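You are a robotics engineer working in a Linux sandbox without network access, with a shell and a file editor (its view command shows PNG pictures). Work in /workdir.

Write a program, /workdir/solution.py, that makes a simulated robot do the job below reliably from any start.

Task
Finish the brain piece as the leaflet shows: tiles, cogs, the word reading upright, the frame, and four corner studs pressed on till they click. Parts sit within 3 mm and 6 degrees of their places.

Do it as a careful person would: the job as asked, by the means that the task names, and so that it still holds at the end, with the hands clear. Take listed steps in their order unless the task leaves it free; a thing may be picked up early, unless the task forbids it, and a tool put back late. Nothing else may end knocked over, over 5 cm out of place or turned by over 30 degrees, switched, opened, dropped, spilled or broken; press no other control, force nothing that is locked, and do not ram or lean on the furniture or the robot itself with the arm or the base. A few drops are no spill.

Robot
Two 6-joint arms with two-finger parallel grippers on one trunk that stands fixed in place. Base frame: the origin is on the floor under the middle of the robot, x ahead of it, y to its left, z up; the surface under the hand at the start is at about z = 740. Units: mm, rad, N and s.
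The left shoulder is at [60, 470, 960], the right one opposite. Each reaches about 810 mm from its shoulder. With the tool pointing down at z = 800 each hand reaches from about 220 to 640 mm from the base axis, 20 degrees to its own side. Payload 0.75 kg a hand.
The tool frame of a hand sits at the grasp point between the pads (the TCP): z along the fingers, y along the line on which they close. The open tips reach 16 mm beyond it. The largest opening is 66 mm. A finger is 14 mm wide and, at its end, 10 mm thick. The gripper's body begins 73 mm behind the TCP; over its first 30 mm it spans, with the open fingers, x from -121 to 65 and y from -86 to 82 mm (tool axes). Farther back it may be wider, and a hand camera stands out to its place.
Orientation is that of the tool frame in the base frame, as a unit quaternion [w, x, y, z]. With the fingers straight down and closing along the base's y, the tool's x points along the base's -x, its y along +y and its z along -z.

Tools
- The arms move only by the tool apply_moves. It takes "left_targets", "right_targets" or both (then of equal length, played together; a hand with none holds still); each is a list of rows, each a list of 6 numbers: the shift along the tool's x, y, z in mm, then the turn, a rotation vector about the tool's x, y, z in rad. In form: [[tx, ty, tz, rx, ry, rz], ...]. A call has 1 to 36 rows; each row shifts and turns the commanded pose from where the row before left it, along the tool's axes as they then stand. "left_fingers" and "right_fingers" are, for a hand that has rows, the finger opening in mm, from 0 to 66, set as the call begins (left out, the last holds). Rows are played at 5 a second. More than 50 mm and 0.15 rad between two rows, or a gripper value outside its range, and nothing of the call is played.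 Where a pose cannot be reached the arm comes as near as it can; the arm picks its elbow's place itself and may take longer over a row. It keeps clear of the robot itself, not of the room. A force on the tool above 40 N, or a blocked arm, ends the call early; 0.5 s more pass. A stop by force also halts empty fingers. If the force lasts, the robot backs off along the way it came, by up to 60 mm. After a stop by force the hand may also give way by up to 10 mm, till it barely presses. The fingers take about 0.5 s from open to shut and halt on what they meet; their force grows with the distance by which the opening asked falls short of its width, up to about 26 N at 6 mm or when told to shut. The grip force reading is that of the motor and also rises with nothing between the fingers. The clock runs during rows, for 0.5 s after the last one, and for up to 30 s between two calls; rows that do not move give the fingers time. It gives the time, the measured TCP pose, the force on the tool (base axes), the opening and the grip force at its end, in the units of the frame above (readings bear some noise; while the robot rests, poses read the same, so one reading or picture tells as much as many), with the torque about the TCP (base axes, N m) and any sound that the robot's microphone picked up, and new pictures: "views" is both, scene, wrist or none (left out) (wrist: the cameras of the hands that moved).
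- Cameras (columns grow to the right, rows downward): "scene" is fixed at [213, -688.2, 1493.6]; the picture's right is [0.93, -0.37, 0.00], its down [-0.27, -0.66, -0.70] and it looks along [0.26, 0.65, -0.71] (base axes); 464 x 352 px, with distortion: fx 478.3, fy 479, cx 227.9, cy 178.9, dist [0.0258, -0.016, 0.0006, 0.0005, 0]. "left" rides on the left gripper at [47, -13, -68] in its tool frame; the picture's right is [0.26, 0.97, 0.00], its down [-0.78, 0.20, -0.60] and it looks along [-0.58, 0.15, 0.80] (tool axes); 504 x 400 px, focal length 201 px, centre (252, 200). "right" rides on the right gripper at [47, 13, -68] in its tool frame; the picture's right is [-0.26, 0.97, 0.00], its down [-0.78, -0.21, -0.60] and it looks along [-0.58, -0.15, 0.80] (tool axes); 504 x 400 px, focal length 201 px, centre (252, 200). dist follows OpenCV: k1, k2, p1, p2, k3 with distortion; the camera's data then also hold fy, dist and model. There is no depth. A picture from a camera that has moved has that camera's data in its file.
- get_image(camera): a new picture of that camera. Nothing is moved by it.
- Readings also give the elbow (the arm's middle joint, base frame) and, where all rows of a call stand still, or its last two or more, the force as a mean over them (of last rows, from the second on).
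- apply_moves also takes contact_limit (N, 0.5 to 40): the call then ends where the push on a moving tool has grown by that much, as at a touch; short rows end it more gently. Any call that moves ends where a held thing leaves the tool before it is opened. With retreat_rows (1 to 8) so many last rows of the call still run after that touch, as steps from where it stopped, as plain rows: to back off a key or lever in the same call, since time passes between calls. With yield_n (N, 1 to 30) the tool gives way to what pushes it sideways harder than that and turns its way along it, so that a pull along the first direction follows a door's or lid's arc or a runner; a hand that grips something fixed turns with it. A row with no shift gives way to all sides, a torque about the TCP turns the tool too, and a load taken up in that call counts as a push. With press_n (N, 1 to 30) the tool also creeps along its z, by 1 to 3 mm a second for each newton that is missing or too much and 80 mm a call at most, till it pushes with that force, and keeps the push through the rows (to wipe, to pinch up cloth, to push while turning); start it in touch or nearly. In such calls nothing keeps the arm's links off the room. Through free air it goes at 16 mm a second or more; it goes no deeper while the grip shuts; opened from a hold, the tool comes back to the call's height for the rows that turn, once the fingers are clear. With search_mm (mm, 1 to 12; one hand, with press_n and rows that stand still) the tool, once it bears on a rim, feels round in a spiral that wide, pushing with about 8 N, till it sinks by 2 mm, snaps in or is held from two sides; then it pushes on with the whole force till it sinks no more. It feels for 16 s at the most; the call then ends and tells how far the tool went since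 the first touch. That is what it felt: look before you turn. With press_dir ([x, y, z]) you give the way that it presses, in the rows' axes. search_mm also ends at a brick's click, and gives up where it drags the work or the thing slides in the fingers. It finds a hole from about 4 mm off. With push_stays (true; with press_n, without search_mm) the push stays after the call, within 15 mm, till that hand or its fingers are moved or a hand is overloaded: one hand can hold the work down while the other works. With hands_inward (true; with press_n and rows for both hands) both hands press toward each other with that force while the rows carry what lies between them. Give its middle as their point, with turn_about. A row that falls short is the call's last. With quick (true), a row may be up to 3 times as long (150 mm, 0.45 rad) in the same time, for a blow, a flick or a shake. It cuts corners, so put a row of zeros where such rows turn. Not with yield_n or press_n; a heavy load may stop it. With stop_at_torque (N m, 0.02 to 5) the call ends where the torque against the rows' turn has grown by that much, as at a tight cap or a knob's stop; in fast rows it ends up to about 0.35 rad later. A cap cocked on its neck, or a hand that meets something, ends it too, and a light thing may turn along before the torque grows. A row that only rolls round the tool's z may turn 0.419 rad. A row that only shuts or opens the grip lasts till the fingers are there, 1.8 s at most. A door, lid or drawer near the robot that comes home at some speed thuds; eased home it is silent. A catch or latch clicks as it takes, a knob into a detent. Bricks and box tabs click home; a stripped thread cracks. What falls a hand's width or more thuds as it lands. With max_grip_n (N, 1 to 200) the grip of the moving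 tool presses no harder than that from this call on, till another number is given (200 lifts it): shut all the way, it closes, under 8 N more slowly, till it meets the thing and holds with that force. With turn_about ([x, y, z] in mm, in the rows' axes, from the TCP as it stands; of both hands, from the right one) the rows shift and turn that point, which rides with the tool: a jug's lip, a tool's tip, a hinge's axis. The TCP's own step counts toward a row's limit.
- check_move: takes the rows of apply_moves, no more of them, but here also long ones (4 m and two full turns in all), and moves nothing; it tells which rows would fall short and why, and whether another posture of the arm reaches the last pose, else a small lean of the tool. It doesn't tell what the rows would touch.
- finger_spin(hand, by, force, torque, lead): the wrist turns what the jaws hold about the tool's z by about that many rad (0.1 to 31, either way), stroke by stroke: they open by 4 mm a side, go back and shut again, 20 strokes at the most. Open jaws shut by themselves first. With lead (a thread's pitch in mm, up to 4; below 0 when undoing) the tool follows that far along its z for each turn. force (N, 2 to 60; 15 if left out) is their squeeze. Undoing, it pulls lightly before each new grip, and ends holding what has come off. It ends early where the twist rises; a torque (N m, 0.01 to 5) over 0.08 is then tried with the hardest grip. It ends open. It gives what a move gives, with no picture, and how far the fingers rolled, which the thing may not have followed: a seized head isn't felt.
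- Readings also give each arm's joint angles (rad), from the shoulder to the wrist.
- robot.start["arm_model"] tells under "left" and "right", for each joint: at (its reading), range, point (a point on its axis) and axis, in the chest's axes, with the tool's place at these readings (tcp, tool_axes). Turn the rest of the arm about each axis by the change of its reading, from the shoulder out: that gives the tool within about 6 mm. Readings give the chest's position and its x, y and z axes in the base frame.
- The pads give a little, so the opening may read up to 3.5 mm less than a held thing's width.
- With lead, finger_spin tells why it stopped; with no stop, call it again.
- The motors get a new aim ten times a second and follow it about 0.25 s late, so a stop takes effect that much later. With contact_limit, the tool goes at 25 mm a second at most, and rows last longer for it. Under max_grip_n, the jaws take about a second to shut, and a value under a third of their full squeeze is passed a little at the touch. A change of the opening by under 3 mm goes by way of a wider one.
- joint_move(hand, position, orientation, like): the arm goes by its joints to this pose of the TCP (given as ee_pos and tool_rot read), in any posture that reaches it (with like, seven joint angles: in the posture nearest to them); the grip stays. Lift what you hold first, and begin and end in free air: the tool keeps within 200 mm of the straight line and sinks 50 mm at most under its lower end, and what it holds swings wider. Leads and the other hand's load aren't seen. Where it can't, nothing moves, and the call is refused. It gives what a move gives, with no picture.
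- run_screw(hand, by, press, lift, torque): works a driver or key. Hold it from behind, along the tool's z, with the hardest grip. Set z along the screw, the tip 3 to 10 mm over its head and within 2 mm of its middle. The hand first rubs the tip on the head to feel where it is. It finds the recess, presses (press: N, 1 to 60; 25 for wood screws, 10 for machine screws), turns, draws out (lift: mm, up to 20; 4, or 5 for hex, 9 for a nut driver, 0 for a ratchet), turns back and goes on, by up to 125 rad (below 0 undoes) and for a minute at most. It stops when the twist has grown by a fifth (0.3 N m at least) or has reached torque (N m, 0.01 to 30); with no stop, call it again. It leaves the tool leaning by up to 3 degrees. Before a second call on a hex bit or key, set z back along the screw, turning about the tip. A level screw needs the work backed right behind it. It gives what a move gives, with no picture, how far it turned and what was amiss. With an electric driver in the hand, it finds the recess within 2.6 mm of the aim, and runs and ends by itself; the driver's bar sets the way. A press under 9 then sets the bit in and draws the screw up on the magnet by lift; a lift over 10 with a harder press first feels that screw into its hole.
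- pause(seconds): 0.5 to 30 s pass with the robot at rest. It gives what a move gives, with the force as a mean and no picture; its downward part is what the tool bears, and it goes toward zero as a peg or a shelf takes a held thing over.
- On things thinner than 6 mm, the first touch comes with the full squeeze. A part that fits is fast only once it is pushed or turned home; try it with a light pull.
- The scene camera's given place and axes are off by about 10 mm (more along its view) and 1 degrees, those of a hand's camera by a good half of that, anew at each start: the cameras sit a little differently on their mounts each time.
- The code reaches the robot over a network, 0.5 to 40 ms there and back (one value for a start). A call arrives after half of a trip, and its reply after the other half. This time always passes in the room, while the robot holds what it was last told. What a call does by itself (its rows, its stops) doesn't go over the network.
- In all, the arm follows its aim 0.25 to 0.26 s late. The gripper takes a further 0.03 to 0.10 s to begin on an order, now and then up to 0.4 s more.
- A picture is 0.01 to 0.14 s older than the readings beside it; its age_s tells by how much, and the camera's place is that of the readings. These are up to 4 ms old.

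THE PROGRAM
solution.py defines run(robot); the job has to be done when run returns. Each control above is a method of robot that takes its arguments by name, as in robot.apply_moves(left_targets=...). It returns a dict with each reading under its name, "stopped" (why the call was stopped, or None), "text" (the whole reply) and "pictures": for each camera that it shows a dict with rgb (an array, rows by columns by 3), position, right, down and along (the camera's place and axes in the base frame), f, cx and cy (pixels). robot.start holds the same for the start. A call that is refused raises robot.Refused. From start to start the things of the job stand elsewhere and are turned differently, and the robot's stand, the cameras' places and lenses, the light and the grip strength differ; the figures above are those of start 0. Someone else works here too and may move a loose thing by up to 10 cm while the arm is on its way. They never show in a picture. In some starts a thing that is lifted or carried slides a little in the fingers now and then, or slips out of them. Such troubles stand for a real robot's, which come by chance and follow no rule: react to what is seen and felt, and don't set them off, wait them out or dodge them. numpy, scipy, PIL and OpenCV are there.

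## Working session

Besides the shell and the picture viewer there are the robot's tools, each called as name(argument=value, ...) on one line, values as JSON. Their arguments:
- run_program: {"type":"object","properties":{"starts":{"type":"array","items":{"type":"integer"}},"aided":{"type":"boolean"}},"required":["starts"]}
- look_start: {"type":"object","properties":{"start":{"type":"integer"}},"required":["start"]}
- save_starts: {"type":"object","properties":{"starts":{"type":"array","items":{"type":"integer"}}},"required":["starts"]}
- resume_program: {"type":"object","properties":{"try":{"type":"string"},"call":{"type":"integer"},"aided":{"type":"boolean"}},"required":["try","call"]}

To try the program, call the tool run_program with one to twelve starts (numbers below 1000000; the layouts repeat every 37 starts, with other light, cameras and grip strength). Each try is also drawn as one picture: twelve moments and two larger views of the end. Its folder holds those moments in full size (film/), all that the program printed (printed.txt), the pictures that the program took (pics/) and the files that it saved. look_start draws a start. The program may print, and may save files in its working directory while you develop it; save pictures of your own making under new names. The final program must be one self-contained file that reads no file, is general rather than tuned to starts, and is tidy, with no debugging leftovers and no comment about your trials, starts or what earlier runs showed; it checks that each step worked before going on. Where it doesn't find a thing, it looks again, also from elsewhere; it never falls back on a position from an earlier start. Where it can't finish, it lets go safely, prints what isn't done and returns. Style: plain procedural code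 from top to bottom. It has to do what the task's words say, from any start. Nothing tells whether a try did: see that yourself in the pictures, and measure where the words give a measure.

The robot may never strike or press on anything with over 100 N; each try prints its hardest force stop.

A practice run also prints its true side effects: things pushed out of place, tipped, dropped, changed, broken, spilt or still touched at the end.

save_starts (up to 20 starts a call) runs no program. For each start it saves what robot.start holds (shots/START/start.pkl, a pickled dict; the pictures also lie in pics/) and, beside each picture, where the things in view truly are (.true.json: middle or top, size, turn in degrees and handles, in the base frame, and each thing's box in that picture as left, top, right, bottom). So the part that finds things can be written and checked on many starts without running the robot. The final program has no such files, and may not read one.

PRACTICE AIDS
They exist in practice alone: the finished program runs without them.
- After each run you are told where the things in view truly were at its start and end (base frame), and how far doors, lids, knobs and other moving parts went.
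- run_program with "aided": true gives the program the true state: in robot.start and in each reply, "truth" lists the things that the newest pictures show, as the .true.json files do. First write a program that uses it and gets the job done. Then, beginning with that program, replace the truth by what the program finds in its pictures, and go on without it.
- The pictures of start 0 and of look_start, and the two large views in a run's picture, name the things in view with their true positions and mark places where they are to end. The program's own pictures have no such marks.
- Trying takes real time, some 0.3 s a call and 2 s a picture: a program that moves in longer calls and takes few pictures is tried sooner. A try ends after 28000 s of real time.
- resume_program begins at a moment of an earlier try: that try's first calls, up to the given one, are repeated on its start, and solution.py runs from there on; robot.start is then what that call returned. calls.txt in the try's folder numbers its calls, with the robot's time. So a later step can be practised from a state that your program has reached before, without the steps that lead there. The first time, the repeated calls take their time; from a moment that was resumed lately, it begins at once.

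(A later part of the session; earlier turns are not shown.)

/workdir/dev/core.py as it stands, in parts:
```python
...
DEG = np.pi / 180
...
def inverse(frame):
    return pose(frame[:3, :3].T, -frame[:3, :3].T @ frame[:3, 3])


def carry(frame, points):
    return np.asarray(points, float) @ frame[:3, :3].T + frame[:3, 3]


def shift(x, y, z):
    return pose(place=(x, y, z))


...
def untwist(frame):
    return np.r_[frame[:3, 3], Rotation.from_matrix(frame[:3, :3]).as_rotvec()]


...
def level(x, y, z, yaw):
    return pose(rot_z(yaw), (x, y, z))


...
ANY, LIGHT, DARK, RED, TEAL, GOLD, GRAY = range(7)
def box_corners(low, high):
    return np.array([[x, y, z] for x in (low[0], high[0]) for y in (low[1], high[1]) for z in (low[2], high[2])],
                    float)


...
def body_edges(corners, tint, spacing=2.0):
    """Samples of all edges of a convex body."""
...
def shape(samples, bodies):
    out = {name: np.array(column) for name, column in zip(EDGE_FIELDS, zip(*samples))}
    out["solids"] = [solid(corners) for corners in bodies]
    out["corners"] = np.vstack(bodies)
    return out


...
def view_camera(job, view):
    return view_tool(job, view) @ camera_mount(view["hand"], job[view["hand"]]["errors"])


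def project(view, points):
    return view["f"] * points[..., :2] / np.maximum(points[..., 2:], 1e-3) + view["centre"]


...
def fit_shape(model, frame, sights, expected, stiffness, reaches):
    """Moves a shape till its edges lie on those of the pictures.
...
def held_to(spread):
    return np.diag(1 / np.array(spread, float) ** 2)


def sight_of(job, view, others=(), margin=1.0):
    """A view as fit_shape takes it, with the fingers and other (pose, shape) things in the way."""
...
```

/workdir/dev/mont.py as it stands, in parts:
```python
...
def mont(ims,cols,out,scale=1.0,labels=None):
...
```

run_program(starts=[3,28,9,12], aided=true)

```text
start 3: the program ran to its end; ended at 148 s after 52 calls; force stops 0; side effects: none; picture: runs/006_start3/film.png
truly, at the start (base frame, mm): mounted brain panel middle [462.0, -8.0, 764.0], turned 164.0 degrees; teal flower tile middle [474.0, 437.0, 754.0], turned 146.0 degrees; red flower tile middle [549.0, -205.0, 754.0], turned 6.0 degrees; large cog middle [363.0, 227.0, 750.0], turned 142.0 degrees; small cog middle [392.0, -171.0, 750.0], turned 123.0 degrees; word block middle [721.0, -243.0, 747.0], turned 132.0 degrees; teal frame bar middle [535.0, 305.0, 755.0], turned -174.0 degrees; red frame bar middle [419.0, -254.0, 755.0], turned -10.0 degrees; teal frame bar middle [477.0, 376.0, 755.0], turned -169.0 degrees; red frame bar middle [615.0, -195.0, 755.0], turned -90.0 degrees; corner stud middle [626.0, 224.0, 754.0], turned 75.0 degrees; corner stud middle [541.0, 483.0, 749.0], turned -165.0 degrees; corner stud middle [298.0, 69.0, 748.0], turned 45.0 degrees; corner stud middle [622.0, -57.0, 754.0], turned 127.0 degrees; gray project board middle [492.0, 50.0, 743.0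], turned -90.0 degrees
truly, at the end (base frame, mm): mounted brain panel middle [462.0, -8.0, 764.0], turned 164.0 degrees; teal flower tile middle [474.0, 437.0, 754.0], turned 146.0 degrees; large cog middle [363.0, 227.0, 750.0], turned 142.0 degrees; small cog middle [392.0, -171.0, 750.0], turned 123.0 degrees; word block middle [721.0, -243.0, 747.0], turned 132.0 degrees; teal frame bar middle [535.0, 305.0, 755.0], turned -174.0 degrees; red frame bar middle [419.0, -254.0, 755.0], turned -10.0 degrees; teal frame bar middle [477.0, 376.0, 755.0], turned -169.0 degrees; red frame bar middle [615.0, -195.0, 755.0], turned -90.0 degrees; corner stud middle [626.0, 224.0, 754.0], turned 75.0 degrees; corner stud middle [541.0, 483.0, 749.0], turned -165.0 degrees; corner stud middle [298.0, 69.0, 748.0], turned 45.0 degrees; red t-shirt middle [462.0, -700.0, 742.0]
left True True 4 [459.48  -4.1 ] 164.78007260954863
right True True 5 [466.94   2.48] 165.55656694990182
32 [ 1.77 -0.13  0.46] [2.23 1.5  2.11] [0.36 0.47 0.21]

start 28: the program ran to its end; ended at 127 s after 44 calls; force stops 0; side effects: none; picture: runs/006_start28/film.png
truly, at the start (base frame, mm): mounted brain panel middle [452.0, 50.0, 764.0], turned -90.0 degrees; teal flower tile middle [637.0, 303.0, 754.0], turned -46.0 degrees; red flower tile middle [303.0, 46.0, 748.0], turned 158.0 degrees; large cog middle [615.0, 223.0, 750.0], turned 176.0 degrees; small cog middle [358.0, -168.0, 750.0], turned -175.0 degrees; word block middle [593.0, 118.0, 753.0], turned 80.0 degrees; teal frame bar middle [455.0, 260.0, 755.0], turned 169.0 degrees; red frame bar middle [398.0, -243.0, 755.0], turned -176.0 degrees; teal frame bar middle [404.0, 490.0, 749.0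], turned -4.0 degrees; red frame bar middle [615.0, -195.0, 755.0], turned -90.0 degrees; corner stud middle [474.0, 386.0, 754.0], turned 4.0 degrees; corner stud middle [301.0, 215.0, 748.0], turned 80.0 degrees; corner stud middle [573.0, -166.0, 754.0], turned 156.0 degrees; corner stud middle [541.0, -112.0, 754.0], turned 97.0 degrees; gray project board middle [492.0, 50.0, 743.0], turned -90.0 degrees; brain piece leaflet middle [762.0, 50.0, 873.0], turned -90.0 degrees
truly, at the end (base frame, mm): mounted brain panel middle [452.0, 50.0, 764.0], turned -90.0 degrees; teal flower tile middle [637.0, 303.0, 754.0], turned -46.0 degrees; red flower tile middle [303.0, 46.0, 748.0], turned 158.0 degrees; large cog middle [615.0, 223.0, 750.0], turned 176.0 degrees; small cog middle [358.0, -168.0, 750.0], turned -175.0 degrees; word block middle [593.0, 118.0, 753.0], turned 80.0 degrees; teal frame bar middle [455.0, 260.0, 755.0], turned 169.0 degrees; red frame bar middle [398.0, -243.0, 755.0], turned -176.0 degrees; teal frame bar middle [404.0, 490.0, 749.0], turned -4.0 degrees; red frame bar middle [615.0, -195.0, 755.0], turned -90.0 degrees; corner stud middle [474.0, 386.0, 754.0], turned 4.0 degrees; corner stud middle [301.0, 215.0, 748.0], turned 80.0 degrees; corner stud middle [573.0, -166.0, 754.0], turned 156.0 degrees; corner stud middle [541.0, -112.0, 754.0], turned 97.0 degrees; red t-shirt middle [462.0, -700.0, 742.0]
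left True True 5 [441.79  44.7 ] -90.68596475928248
right True True 5 [450.33  50.29] -89.7165415662798
24 [ 0.61  0.22 -0.58] [1.98 1.36 1.85] [0.36 0.34 0.27]

start 9: the program ran to its end; ended at 149 s after 52 calls; force stops 0; side effects: none; picture: runs/006_start9/film.png
truly, at the start (base frame, mm): mounted brain panel middle [452.0, 0.0, 764.0], turned -90.0 degrees; teal flower tile middle [461.0, 446.0, 748.0], turned 133.0 degrees; red flower tile middle [340.0, -131.0, 754.0], turned -87.0 degrees; large cog middle [535.0, 144.0, 750.0], turned -155.0 degrees; small cog middle [397.0, -180.0, 750.0], turned -94.0 degrees; word block middle [307.0, 107.0, 748.0], turned -99.0 degrees; teal frame bar middle [489.0, 280.0, 755.0], turned 176.0 degrees; red frame bar middle [529.0, -286.0, 755.0], turned -90.0 degrees; teal frame bar middle [443.0, 369.0, 755.0], turned -168.0 degrees; red frame bar middle [615.0, -245.0, 755.0], turned -90.0 degrees; corner stud middle [605.0, 110.0, 754.0], turned 19.0 degrees; corner stud middle [312.0, 171.0, 748.0], turned 81.0 degrees; corner stud middle [356.0, -303.0, 754.0], turned 38.0 degrees; corner stud middle [295.0, -218.0, 748.0], turned -144.0 degrees; gray project board middle [492.0, 0.0, 743.0], turned -90.0 degrees
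truly, at the end (base frame, mm): mounted brain panel middle [452.0, 0.0, 764.0], turned -90.0 degrees; teal flower tile middle [461.0, 446.0, 748.0], turned 133.0 degrees; red flower tile middle [340.0, -131.0, 754.0], turned -87.0 degrees; large cog middle [535.0, 144.0, 750.0], turned -155.0 degrees; small cog middle [397.0, -180.0, 750.0], turned -94.0 degrees; word block middle [307.0, 107.0, 748.0], turned -99.0 degrees; teal frame bar middle [489.0, 280.0, 755.0], turned 176.0 degrees; red frame bar middle [529.0, -286.0, 755.0], turned -90.0 degrees; teal frame bar middle [443.0, 369.0, 755.0], turned -168.0 degrees; red frame bar middle [615.0, -245.0, 755.0], turned -90.0 degrees; corner stud middle [605.0, 110.0, 754.0], turned 19.0 degrees; corner stud middle [356.0, -303.0, 754.0], turned 38.0 degrees; corner stud middle [295.0, -218.0, 748.0], turned -144.0 degrees
left True True 5 [445.11  -0.85] -90.06319160371258
right True True 5 [453.06   6.26] -89.1446075488789
32 [ 0.94 -0.48  0.54] [1.49 1.34 1.83] [0.32 0.39 0.27]

start 12: the program ran to its end; ended at 124 s after 44 calls; force stops 0; side effects: none; picture: runs/006_start12/film.png
truly, at the start (base frame, mm): mounted brain panel middle [402.0, 0.0, 764.0], turned -90.0 degrees; teal flower tile middle [590.0, 106.0, 754.0], turned 122.0 degrees; red flower tile middle [363.0, -177.0, 754.0], turned 168.0 degrees; large cog middle [444.0, 164.0, 750.0], turned -163.0 degrees; small cog middle [583.0, -43.0, 750.0], turned 103.0 degrees; word block middle [382.0, -241.0, 753.0], turned -78.0 degrees; teal frame bar middle [474.0, 409.0, 752.0], turned 6.0 degrees; red frame bar middle [507.0, -245.0, 755.0], turned -90.0 degrees; teal frame bar middle [505.0, 287.0, 755.0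], turned -23.0 degrees; red frame bar middle [565.0, -245.0, 755.0], turned -90.0 degrees; corner stud middle [357.0, 135.0, 754.0], turned -146.0 degrees; corner stud middle [259.0, 3.0, 748.0], turned -88.0 degrees; corner stud middle [306.0, -152.0, 754.0], turned -71.0 degrees; corner stud middle [297.0, -220.0, 754.0], turned -145.0 degrees; gray project board middle [442.0, 0.0, 743.0], turned -90.0 degrees
truly, at the end (base frame, mm): mounted brain panel middle [402.0, 0.0, 764.0], turned -90.0 degrees; teal flower tile middle [590.0, 106.0, 754.0], turned 122.0 degrees; red flower tile middle [363.0, -177.0, 754.0], turned 168.0 degrees; large cog middle [444.0, 164.0, 750.0], turned -163.0 degrees; small cog middle [583.0, -43.0, 750.0], turned 103.0 degrees; word block middle [382.0, -241.0, 753.0], turned -78.0 degrees; teal frame bar middle [474.0, 409.0, 752.0], turned 6.0 degrees; red frame bar middle [507.0, -245.0, 755.0], turned -90.0 degrees; teal frame bar middle [505.0, 287.0, 755.0], turned -23.0 degrees; red frame bar middle [565.0, -245.0, 755.0], turned -90.0 degrees; corner stud middle [357.0, 135.0, 754.0], turned -146.0 degrees; corner stud middle [259.0, 3.0, 748.0], turned -88.0 degrees; corner stud middle [306.0, -152.0, 754.0], turned -71.0 degrees; corner stud middle [297.0, -220.0, 754.0], turned -145.0 degrees; red t-shirt middle [412.0, -750.0, 742.0]
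left True True 4 [405.56   2.39] -89.73641685201973
right True True 3 [403.26  -2.31] -90.1149997629995
24 [1.57 0.59 0.35] [1.73 1.62 2.19] [0.37 0.3  0.26]
```

```bash
cd /workdir; cat > dev/c1.py <<'E'
import sys,pickle; sys.path.insert(0,'dev'); from core import *; from mont import mont
def load(runs=('006_start3','006_start28','006_start9','006_start12')):
    for run in runs:
        job,SV,out=pickle.load(open(f'runs/{run}/out.pkl','rb'))
        yield run,job,SV,out
def crop(job,v,c,r=40,s=4,g=1):
    p=project(v,carry(inverse(view_camera(job,v)),c))
    im=cv2.getRectSubPix(cv2.cvtColor(v['raw'],cv2.COLOR_RGB2BGR),(2*r,2*r),tuple(map(float,p)))
    return cv2.resize((255*(im/255.)**g).astype(np.uint8),None,fx=s,fy=s,interpolation=cv2.INTER_CUBIC)
if __name__=='__main__':
    ims=[];lab=[]
    for run,job,SV,out in load():
        for i,(t,v,e) in enumerate(out):
            if sys.argv[1] in t['name'] and i%4: ims.append(crop(job,v,np.array(t['centre'],float),int(sys.argv[2]),int(sys.argv[3]))); lab.append(f'{run[4:]} {i}')
    mont(ims[:int(sys.argv[5])],int(sys.argv[4]),'dev/a.png',1,lab)
E
python3 dev/c1.py stud 32 4 6 24
```

```text
(no output)
```

View /workdir/dev/a.png

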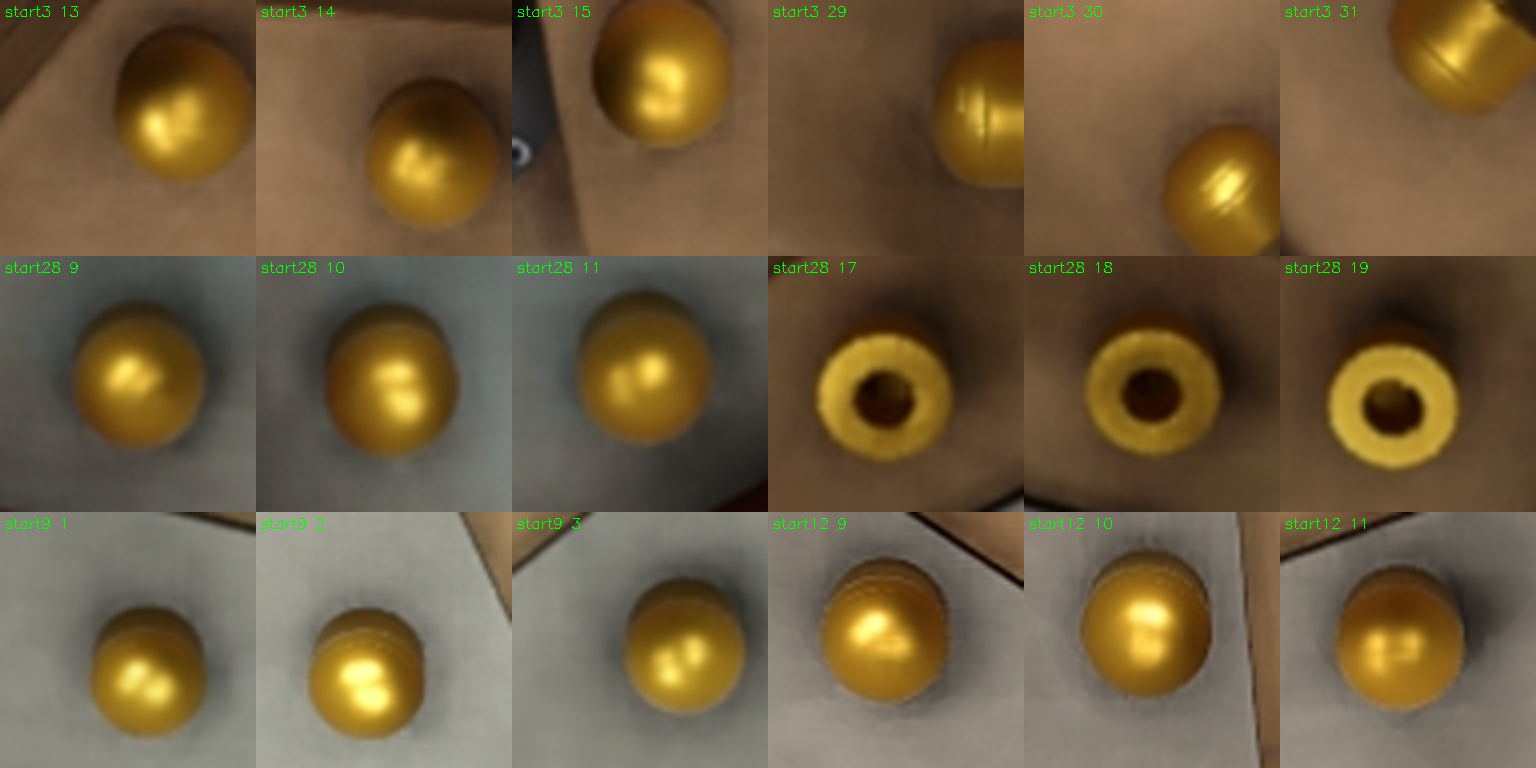

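```bash
cd /workdir; python3 dev/c1.py tile 32 4 6 12; cp dev/a.png dev/b.png; python3 dev/c1.py cog 64 2 6 18; python3 -c "
import cv2,numpy as np
cv2.imwrite('dev/a.png',np.vstack([cv2.imread('dev/b.png'),cv2.imread('dev/a.png')]))"
```

```text
(no output)
```

View /workdir/dev/a.png

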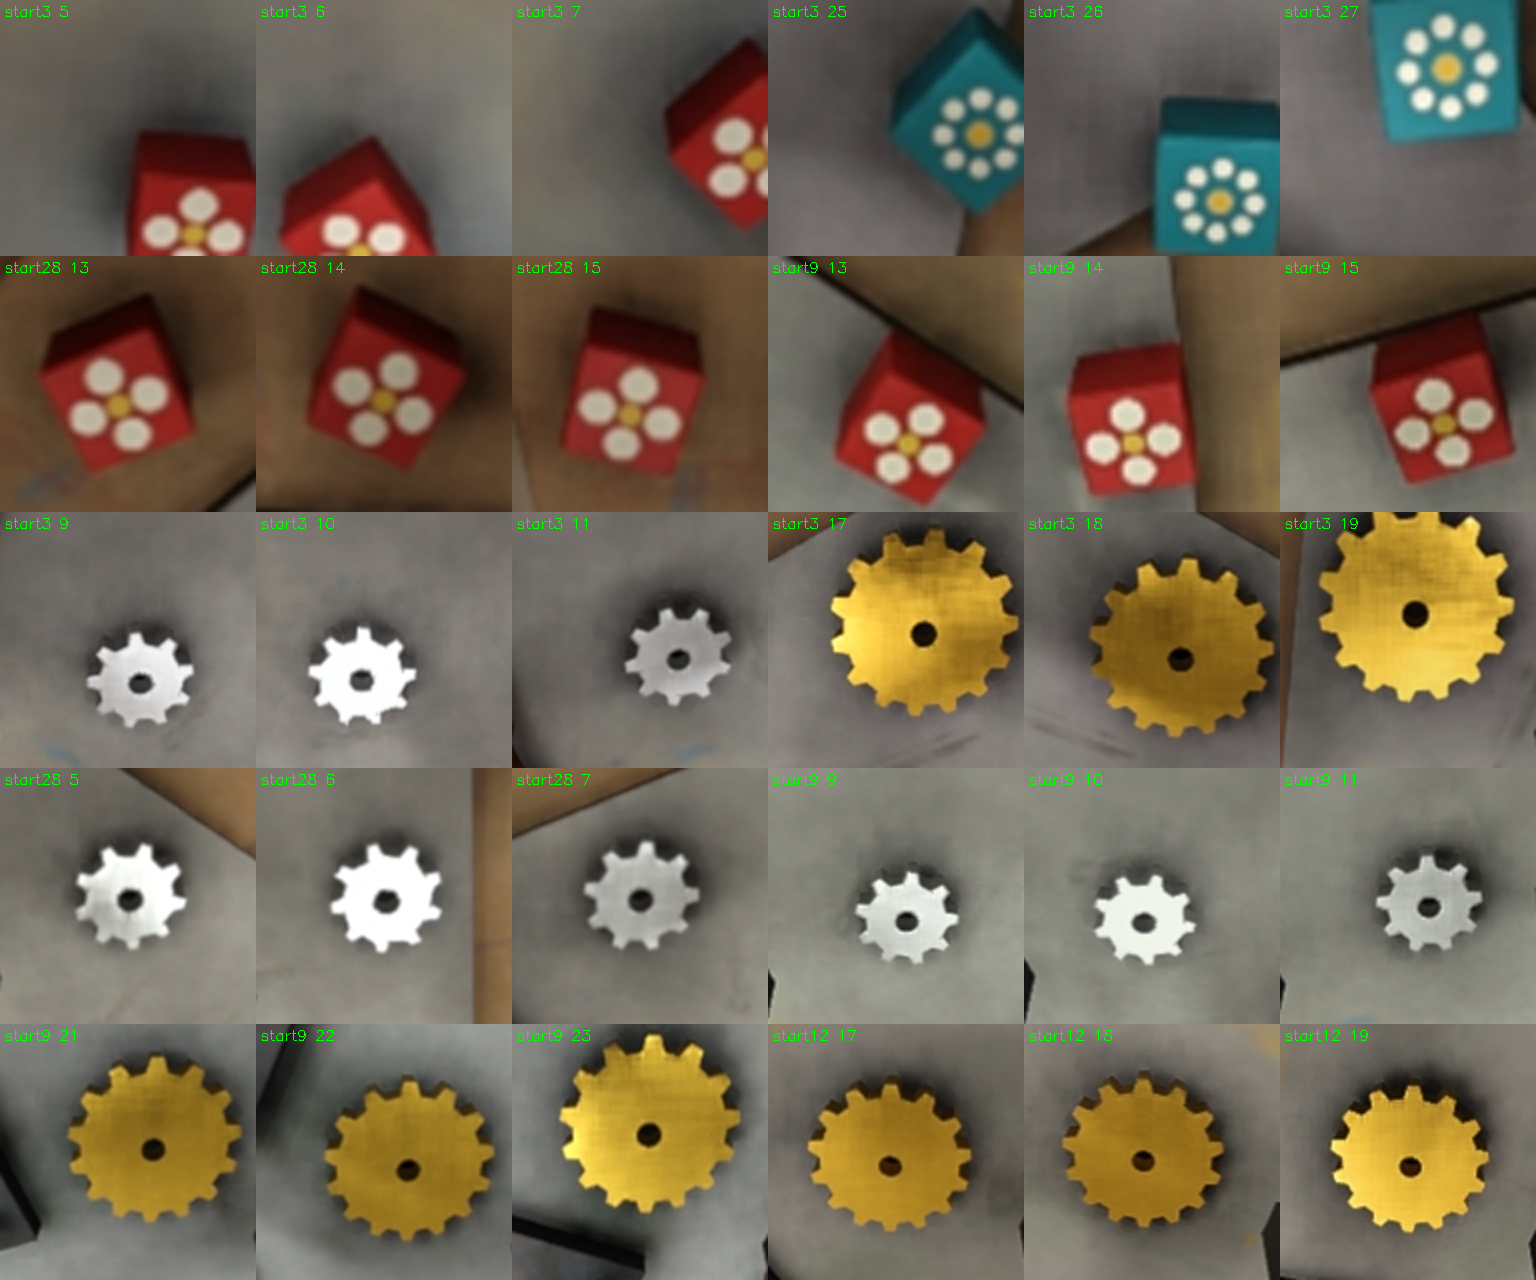

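```bash
cd /workdir; python3 - <<'E'
import pickle,collections
T=pickle.load(open('dev/truth0.pkl','rb'))
D=collections.defaultdict(collections.Counter)
for s in T:
    for t in T[s]:
        if 'size' in t: D[t['name']][tuple(t['size'])]+=1
for n in D: print(n,dict(D[n]))
print(T[3][3])
import sys; sys.path.insert(0,'dev'); from c1 import *
ims=[];lab=[]
for run,job,SV,out in load():
    for i,(t,v,e) in enumerate(out):
        if 'word' in t['name'] and i%4: ims.append(crop(job,v,np.array(t['centre'],float),64,2)); lab.append(f'{run[4:]} {i}')
mont(ims,6,'dev/b.png',1,lab)
ims=[]
for run,job,SV,out in load():
    for i,(t,v,e) in enumerate(out):
        if 'bar' in t['name'] and i%4 in(0,2): ims.append(cv2.cvtColor(v['raw'],cv2.COLOR_RGB2BGR))
mont(ims[:9],3,'dev/a.png',1)
b=cv2.imread('dev/b.png');cv2.imwrite('dev/a.png',np.vstack([b[:,:1512],cv2.imread('dev/a.png')]))
E
```

```text
mounted brain panel {(200.0, 200.0, 36.0): 37}
teal flower tile {(17.0, 17.0, 17.0): 37}
red flower tile {(17.0, 17.0, 17.0): 37}
large cog {(47.0, 47.0, 9.0): 37}
small cog {(31.0, 31.0, 9.0): 37}
word block {(60.0, 16.0, 15.0): 37}
teal frame bar {(200.0, 24.0, 18.0): 74}
red frame bar {(200.0, 24.0, 18.0): 74}
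corner stud {(19.0, 19.0, 16.0): 148}
gray project board {(780.0, 320.0, 6.0): 37}
brain piece leaflet {(420.0, 193.0, 265.0): 13}
{'name': 'large cog', 'centre': [363.0, 227.0, 750.0], 'size': [47.0, 47.0, 9.0], 'yaw': 142.0, 'tilt': 0, 'foot_top_z': [746.0, 755.0], 'box': [232, 231, 249, 245]}
```

View /workdir/dev/a.png

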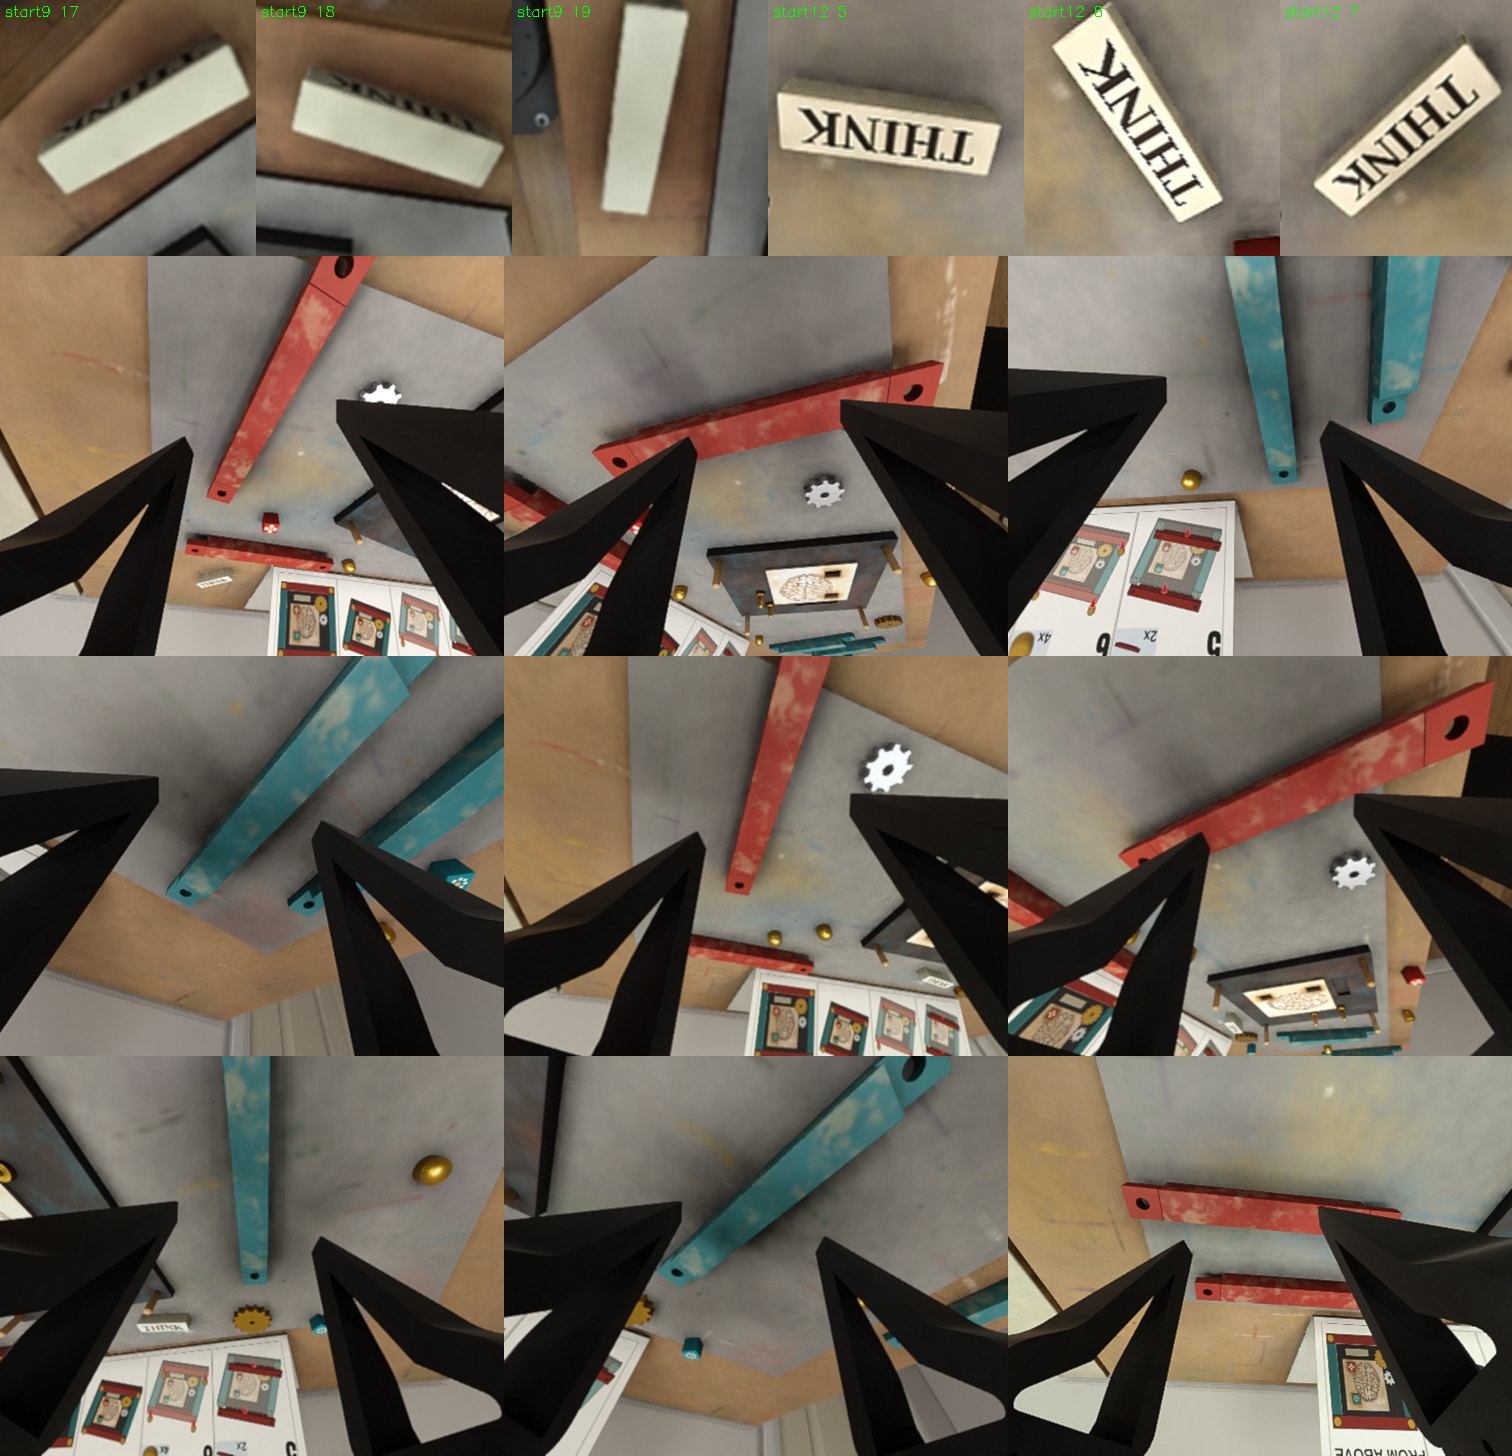

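```bash
cd /workdir; cat > dev/c2.py <<'E'
import sys,pickle; sys.path.insert(0,'dev'); from c1 import *
T=pickle.load(open('dev/truth0.pkl','rb'))
def tpose(t,job,S):
    p=[x for x in T[S%37] if x['name']=='mounted brain panel'][0]
    P=level(p['centre'][0],p['centre'][1],756,p['yaw']*DEG)
    return job['panel']@inverse(P)@level(t['centre'][0],t['centre'][1],t['foot_top_z'][0],t['yaw']*DEG)
def rect(job,v,frame,hx,hy,z,s):
    x,y=np.meshgrid(np.arange(-hx*s,hx*s+1)/s,-np.arange(-hy*s,hy*s+1)/s)
    p=project(v,carry(inverse(view_camera(job,v))@frame,np.dstack([x,y,0*x+z])))
    return cv2.remap(cv2.cvtColor(v['raw'],cv2.COLOR_RGB2BGR),p.astype(np.float32),None,cv2.INTER_CUBIC)
if __name__=='__main__':
  ims=[];lab=[]
  for run,job,SV,out in load():
    for i,(t,v,e) in enumerate(out):
        if 'cog' in t['name'] and i%4==1:
            f=tpose(t,job,int(run.split('start')[1])); im=rect(job,v,f,32,32,9,8); g=im.mean(2)
            b=cv2.GaussianBlur(g,(0,0),10)-cv2.GaussianBlur(g,(0,0),40); b[:180]=b[-180:]=0; b[:,:180]=b[:,-180:]=0
            r,c=np.unravel_index(b.argmin(),b.shape); f=f@shift((c-256)/8,-(r-256)/8,0); print(run,t['name'],(c-256)/8,(r-256)/8)
            im=rect(job,v,f,27,27,9,7)
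            for R in ((3.5,20.5,23.5) if 'large' in t['name'] else (3.5,12.5,15.5)): cv2.circle(im,(189,189),int(R*7),(0,255,0),1)
            ims.append(im); lab.append(run)
  mont(ims,4,'dev/a.png',1,lab)
E
python3 dev/c2.py
```

```text
006_start3 small cog 0.5 -1.25
006_start3 large cog -0.875 1.0
006_start28 small cog 0.75 -0.125
006_start9 small cog 0.0 -0.125
006_start9 large cog -0.5 -0.25
006_start12 large cog 0.375 0.5
```

View /workdir/dev/a.png

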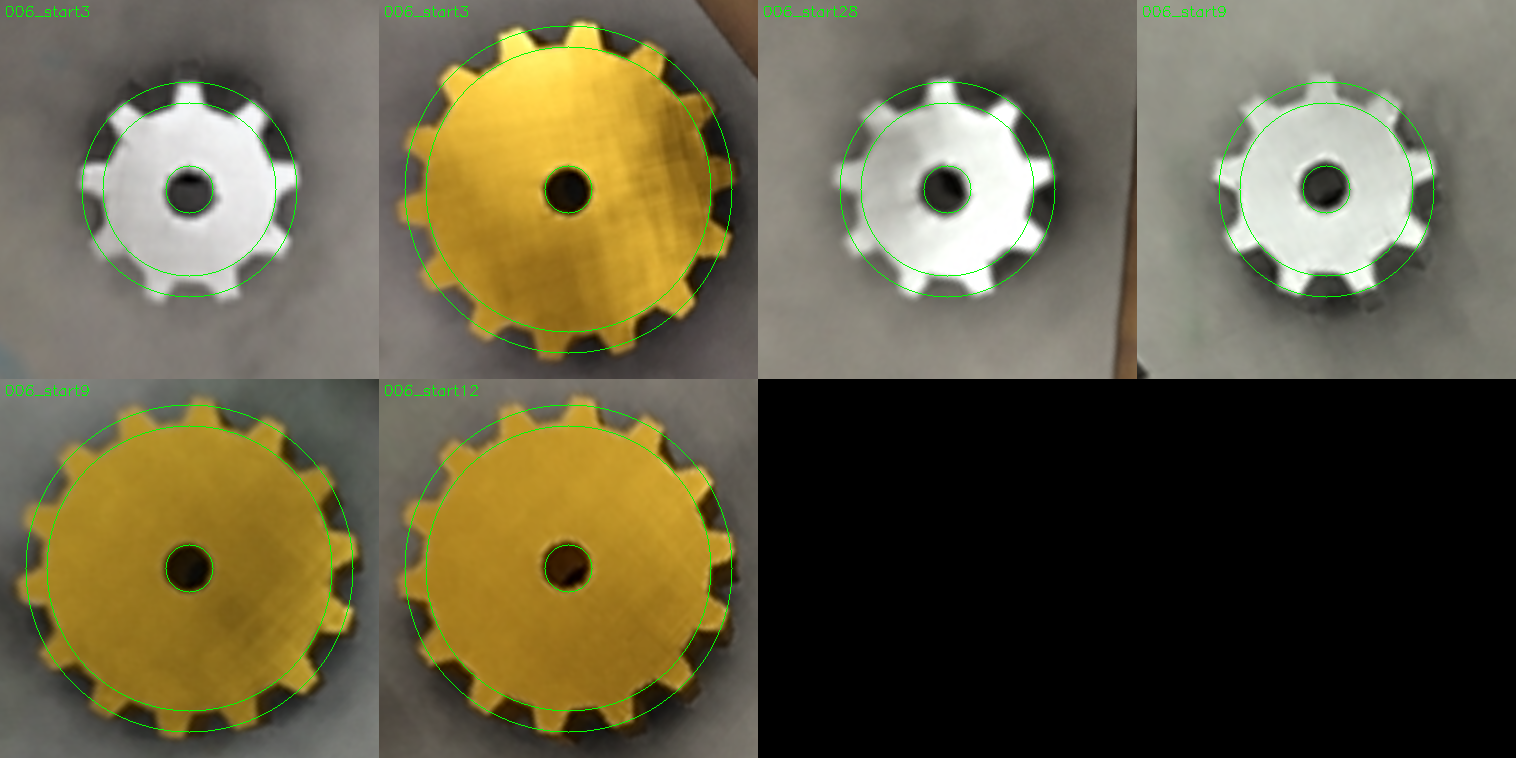

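```bash
cd /workdir; cat > dev/c3.py <<'E'
import sys,pickle; sys.path.insert(0,'dev'); from c2 import *
def boxshape(lx,ly,lz,tint):
    c=box_corners((-lx/2,-ly/2,0),(lx/2,ly/2,lz)); return shape(body_edges(c,tint,1.5),[c])
def grid(im,hx,hy,s,step=5):
    for x in range(-int(hx//step)*step,int(hx)+1,step): cv2.line(im,(int((x+hx)*s),0),(int((x+hx)*s),im.shape[0]),(0,255,0) if x==0 else (0,120,0),1)
    for y in range(-int(hy//step)*step,int(hy)+1,step): cv2.line(im,(0,int((hy-y)*s)),(im.shape[1],int((hy-y)*s)),(0,255,0) if y==0 else (0,120,0),1)
    return im
if __name__=='__main__':
  ims=[];W=[];B=[]
  for run,job,SV,out in load():
    for i,(t,v,e) in enumerate(out):
        if i%4: continue
        f=tpose(t,job,int(run.split('start')[1])); vs=[o[1] for o in out[i:i+4]]
        if 'tile' in t['name'] or ('word' in t['name'] and t['tilt']<5):
            m=boxshape(*t['size'],RED if 'red' in t['name'] else TEAL if 'teal' in t['name'] else ANY)
            fits=[fit_shape(m,f,[sight_of(job,v)],f,held_to([5,5,1,.02,.02,.1]),(6,4,3,2,2)) for v in vs]
            for ft in fits: e=untwist(inverse(f)@ft['pose']); print(run,t['name'],round(ft['match'],2),e[:3].round(1),(e[3:]/DEG).round(1))
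            hx=t['size'][0]/2+2; s=14 if hx<20 else 20
            im=np.mean([rect(job,v,ft['pose'],hx,10.5,t['size'][2],s) for v,ft in zip(vs[1:],fits[1:])],0).astype(np.uint8)
            (ims if hx<20 else W).append(grid(im,hx,10.5,s))
        if 'bar' in t['name'] and len(B)<6:
            for v in vs[:1]:
                B.append(grid(rect(job,v,f,105,15,18 if 'red' in t['name'] else 9,7),105,15,7,4))
  mont(ims,5,'dev/b.png'); 
  im=[cv2.imread('dev/b.png')]+W+B; im=[np.pad(i,((0,0),(0,1500-i.shape[1]),(0,0))) for i in im]; cv2.imwrite('dev/a.png',np.vstack(im[:6]))
E
python3 dev/c3.py
```

```text
006_start3 red flower tile 0.85 [ 0.5 -0.2 -0.5] [ 0.2 -1.6  0.3]
006_start3 red flower tile 0.89 [ 0.2 -0.8 -0.3] [ 0.2 -1.9  0.2]
006_start3 red flower tile 0.9 [ 0.1  0.2 -0.9] [ 1.2 -0.8 -0.8]
006_start3 red flower tile 0.87 [ 0.1 -0.7 -0.8] [ 0.3 -1.6  0.1]
006_start3 teal flower tile 0.86 [-2.1 -1.5 -0.6] [-0.9 -0.1 -0.9]
006_start3 teal flower tile 0.9 [-2.2 -1.5 -1.2] [-0.8  0.  -0.5]
006_start3 teal flower tile 0.97 [-2.1 -1.5 -0.4] [-1.4  0.1  0.3]
006_start3 teal flower tile 0.84 [-2.4 -1.2 -1.5] [-0.1 -0.2 -0.4]
006_start28 red flower tile 0.84 [-0.6 -0.1 -0.7] [ 0.1  1.1 -1. ]
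006_start28 red flower tile 0.84 [-1.  -0.1 -1. ] [-0.3  0.9 -0.5]
006_start28 red flower tile 0.82 [-0.6 -0.5 -0.6] [-0.4  1.3  0.4]
006_start28 red flower tile 0.77 [-0.2  0.4 -0.3] [ 0.7 -0.8 -0.6]
006_start9 red flower tile 0.81 [-0.  -0.2  0.1] [-1.2  0.1  0.1]
006_start9 red flower tile 0.83 [-0.3 -0.1  0. ] [-0.8  0.5 -0. ]
006_start9 red flower tile 0.9 [-1.1  0.1 -0.3] [-1.1  1.4 -0.4]
006_start9 red flower tile 0.79 [-0.3 -0.2  0.6] [-0.5  0.  -0.6]
006_start9 teal flower tile 0.91 [ 0.5 -1.4 -0.2] [-1.4  0.7 -1.6]
006_start9 teal flower tile 0.83 [ 0.6 -1.7 -0.3] [-1.8 -0.3 -0.6]
006_start9 teal flower tile 0.89 [ 1.2 -1.6 -0.2] [-1.6 -0.6  0.5]
006_start9 teal flower tile 0.89 [ 0.2 -0.9 -0.5] [0.2 0.2 0.3]
006_start12 word block 0.9 [-0.3  0.2 -1. ] [0.9 0.1 0.3]
006_start12 word block 0.91 [-0.7  0.1 -1.3] [ 1.3 -0.   0.2]
006_start12 word block 0.94 [-0.8 -0.  -1.1] [0.6 0.9 0.4]
006_start12 word block 0.92 [ 0.2 -0.  -1.7] [ 0.8 -1.7 -0.2]
006_start12 red flower tile 0.92 [ 0.2 -0.4 -0.2] [0.3 0.2 0.7]
006_start12 red flower tile 0.94 [ 0.4 -0.5 -0.5] [0.3 0.7 0.3]
006_start12 red flower tile 0.95 [ 0.7 -0.5  0.8] [-0.9  0.2 -0. ]
006_start12 red flower tile 0.9 [ 0.2 -0.6  0.1] [-0.4  1.   0.1]
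```

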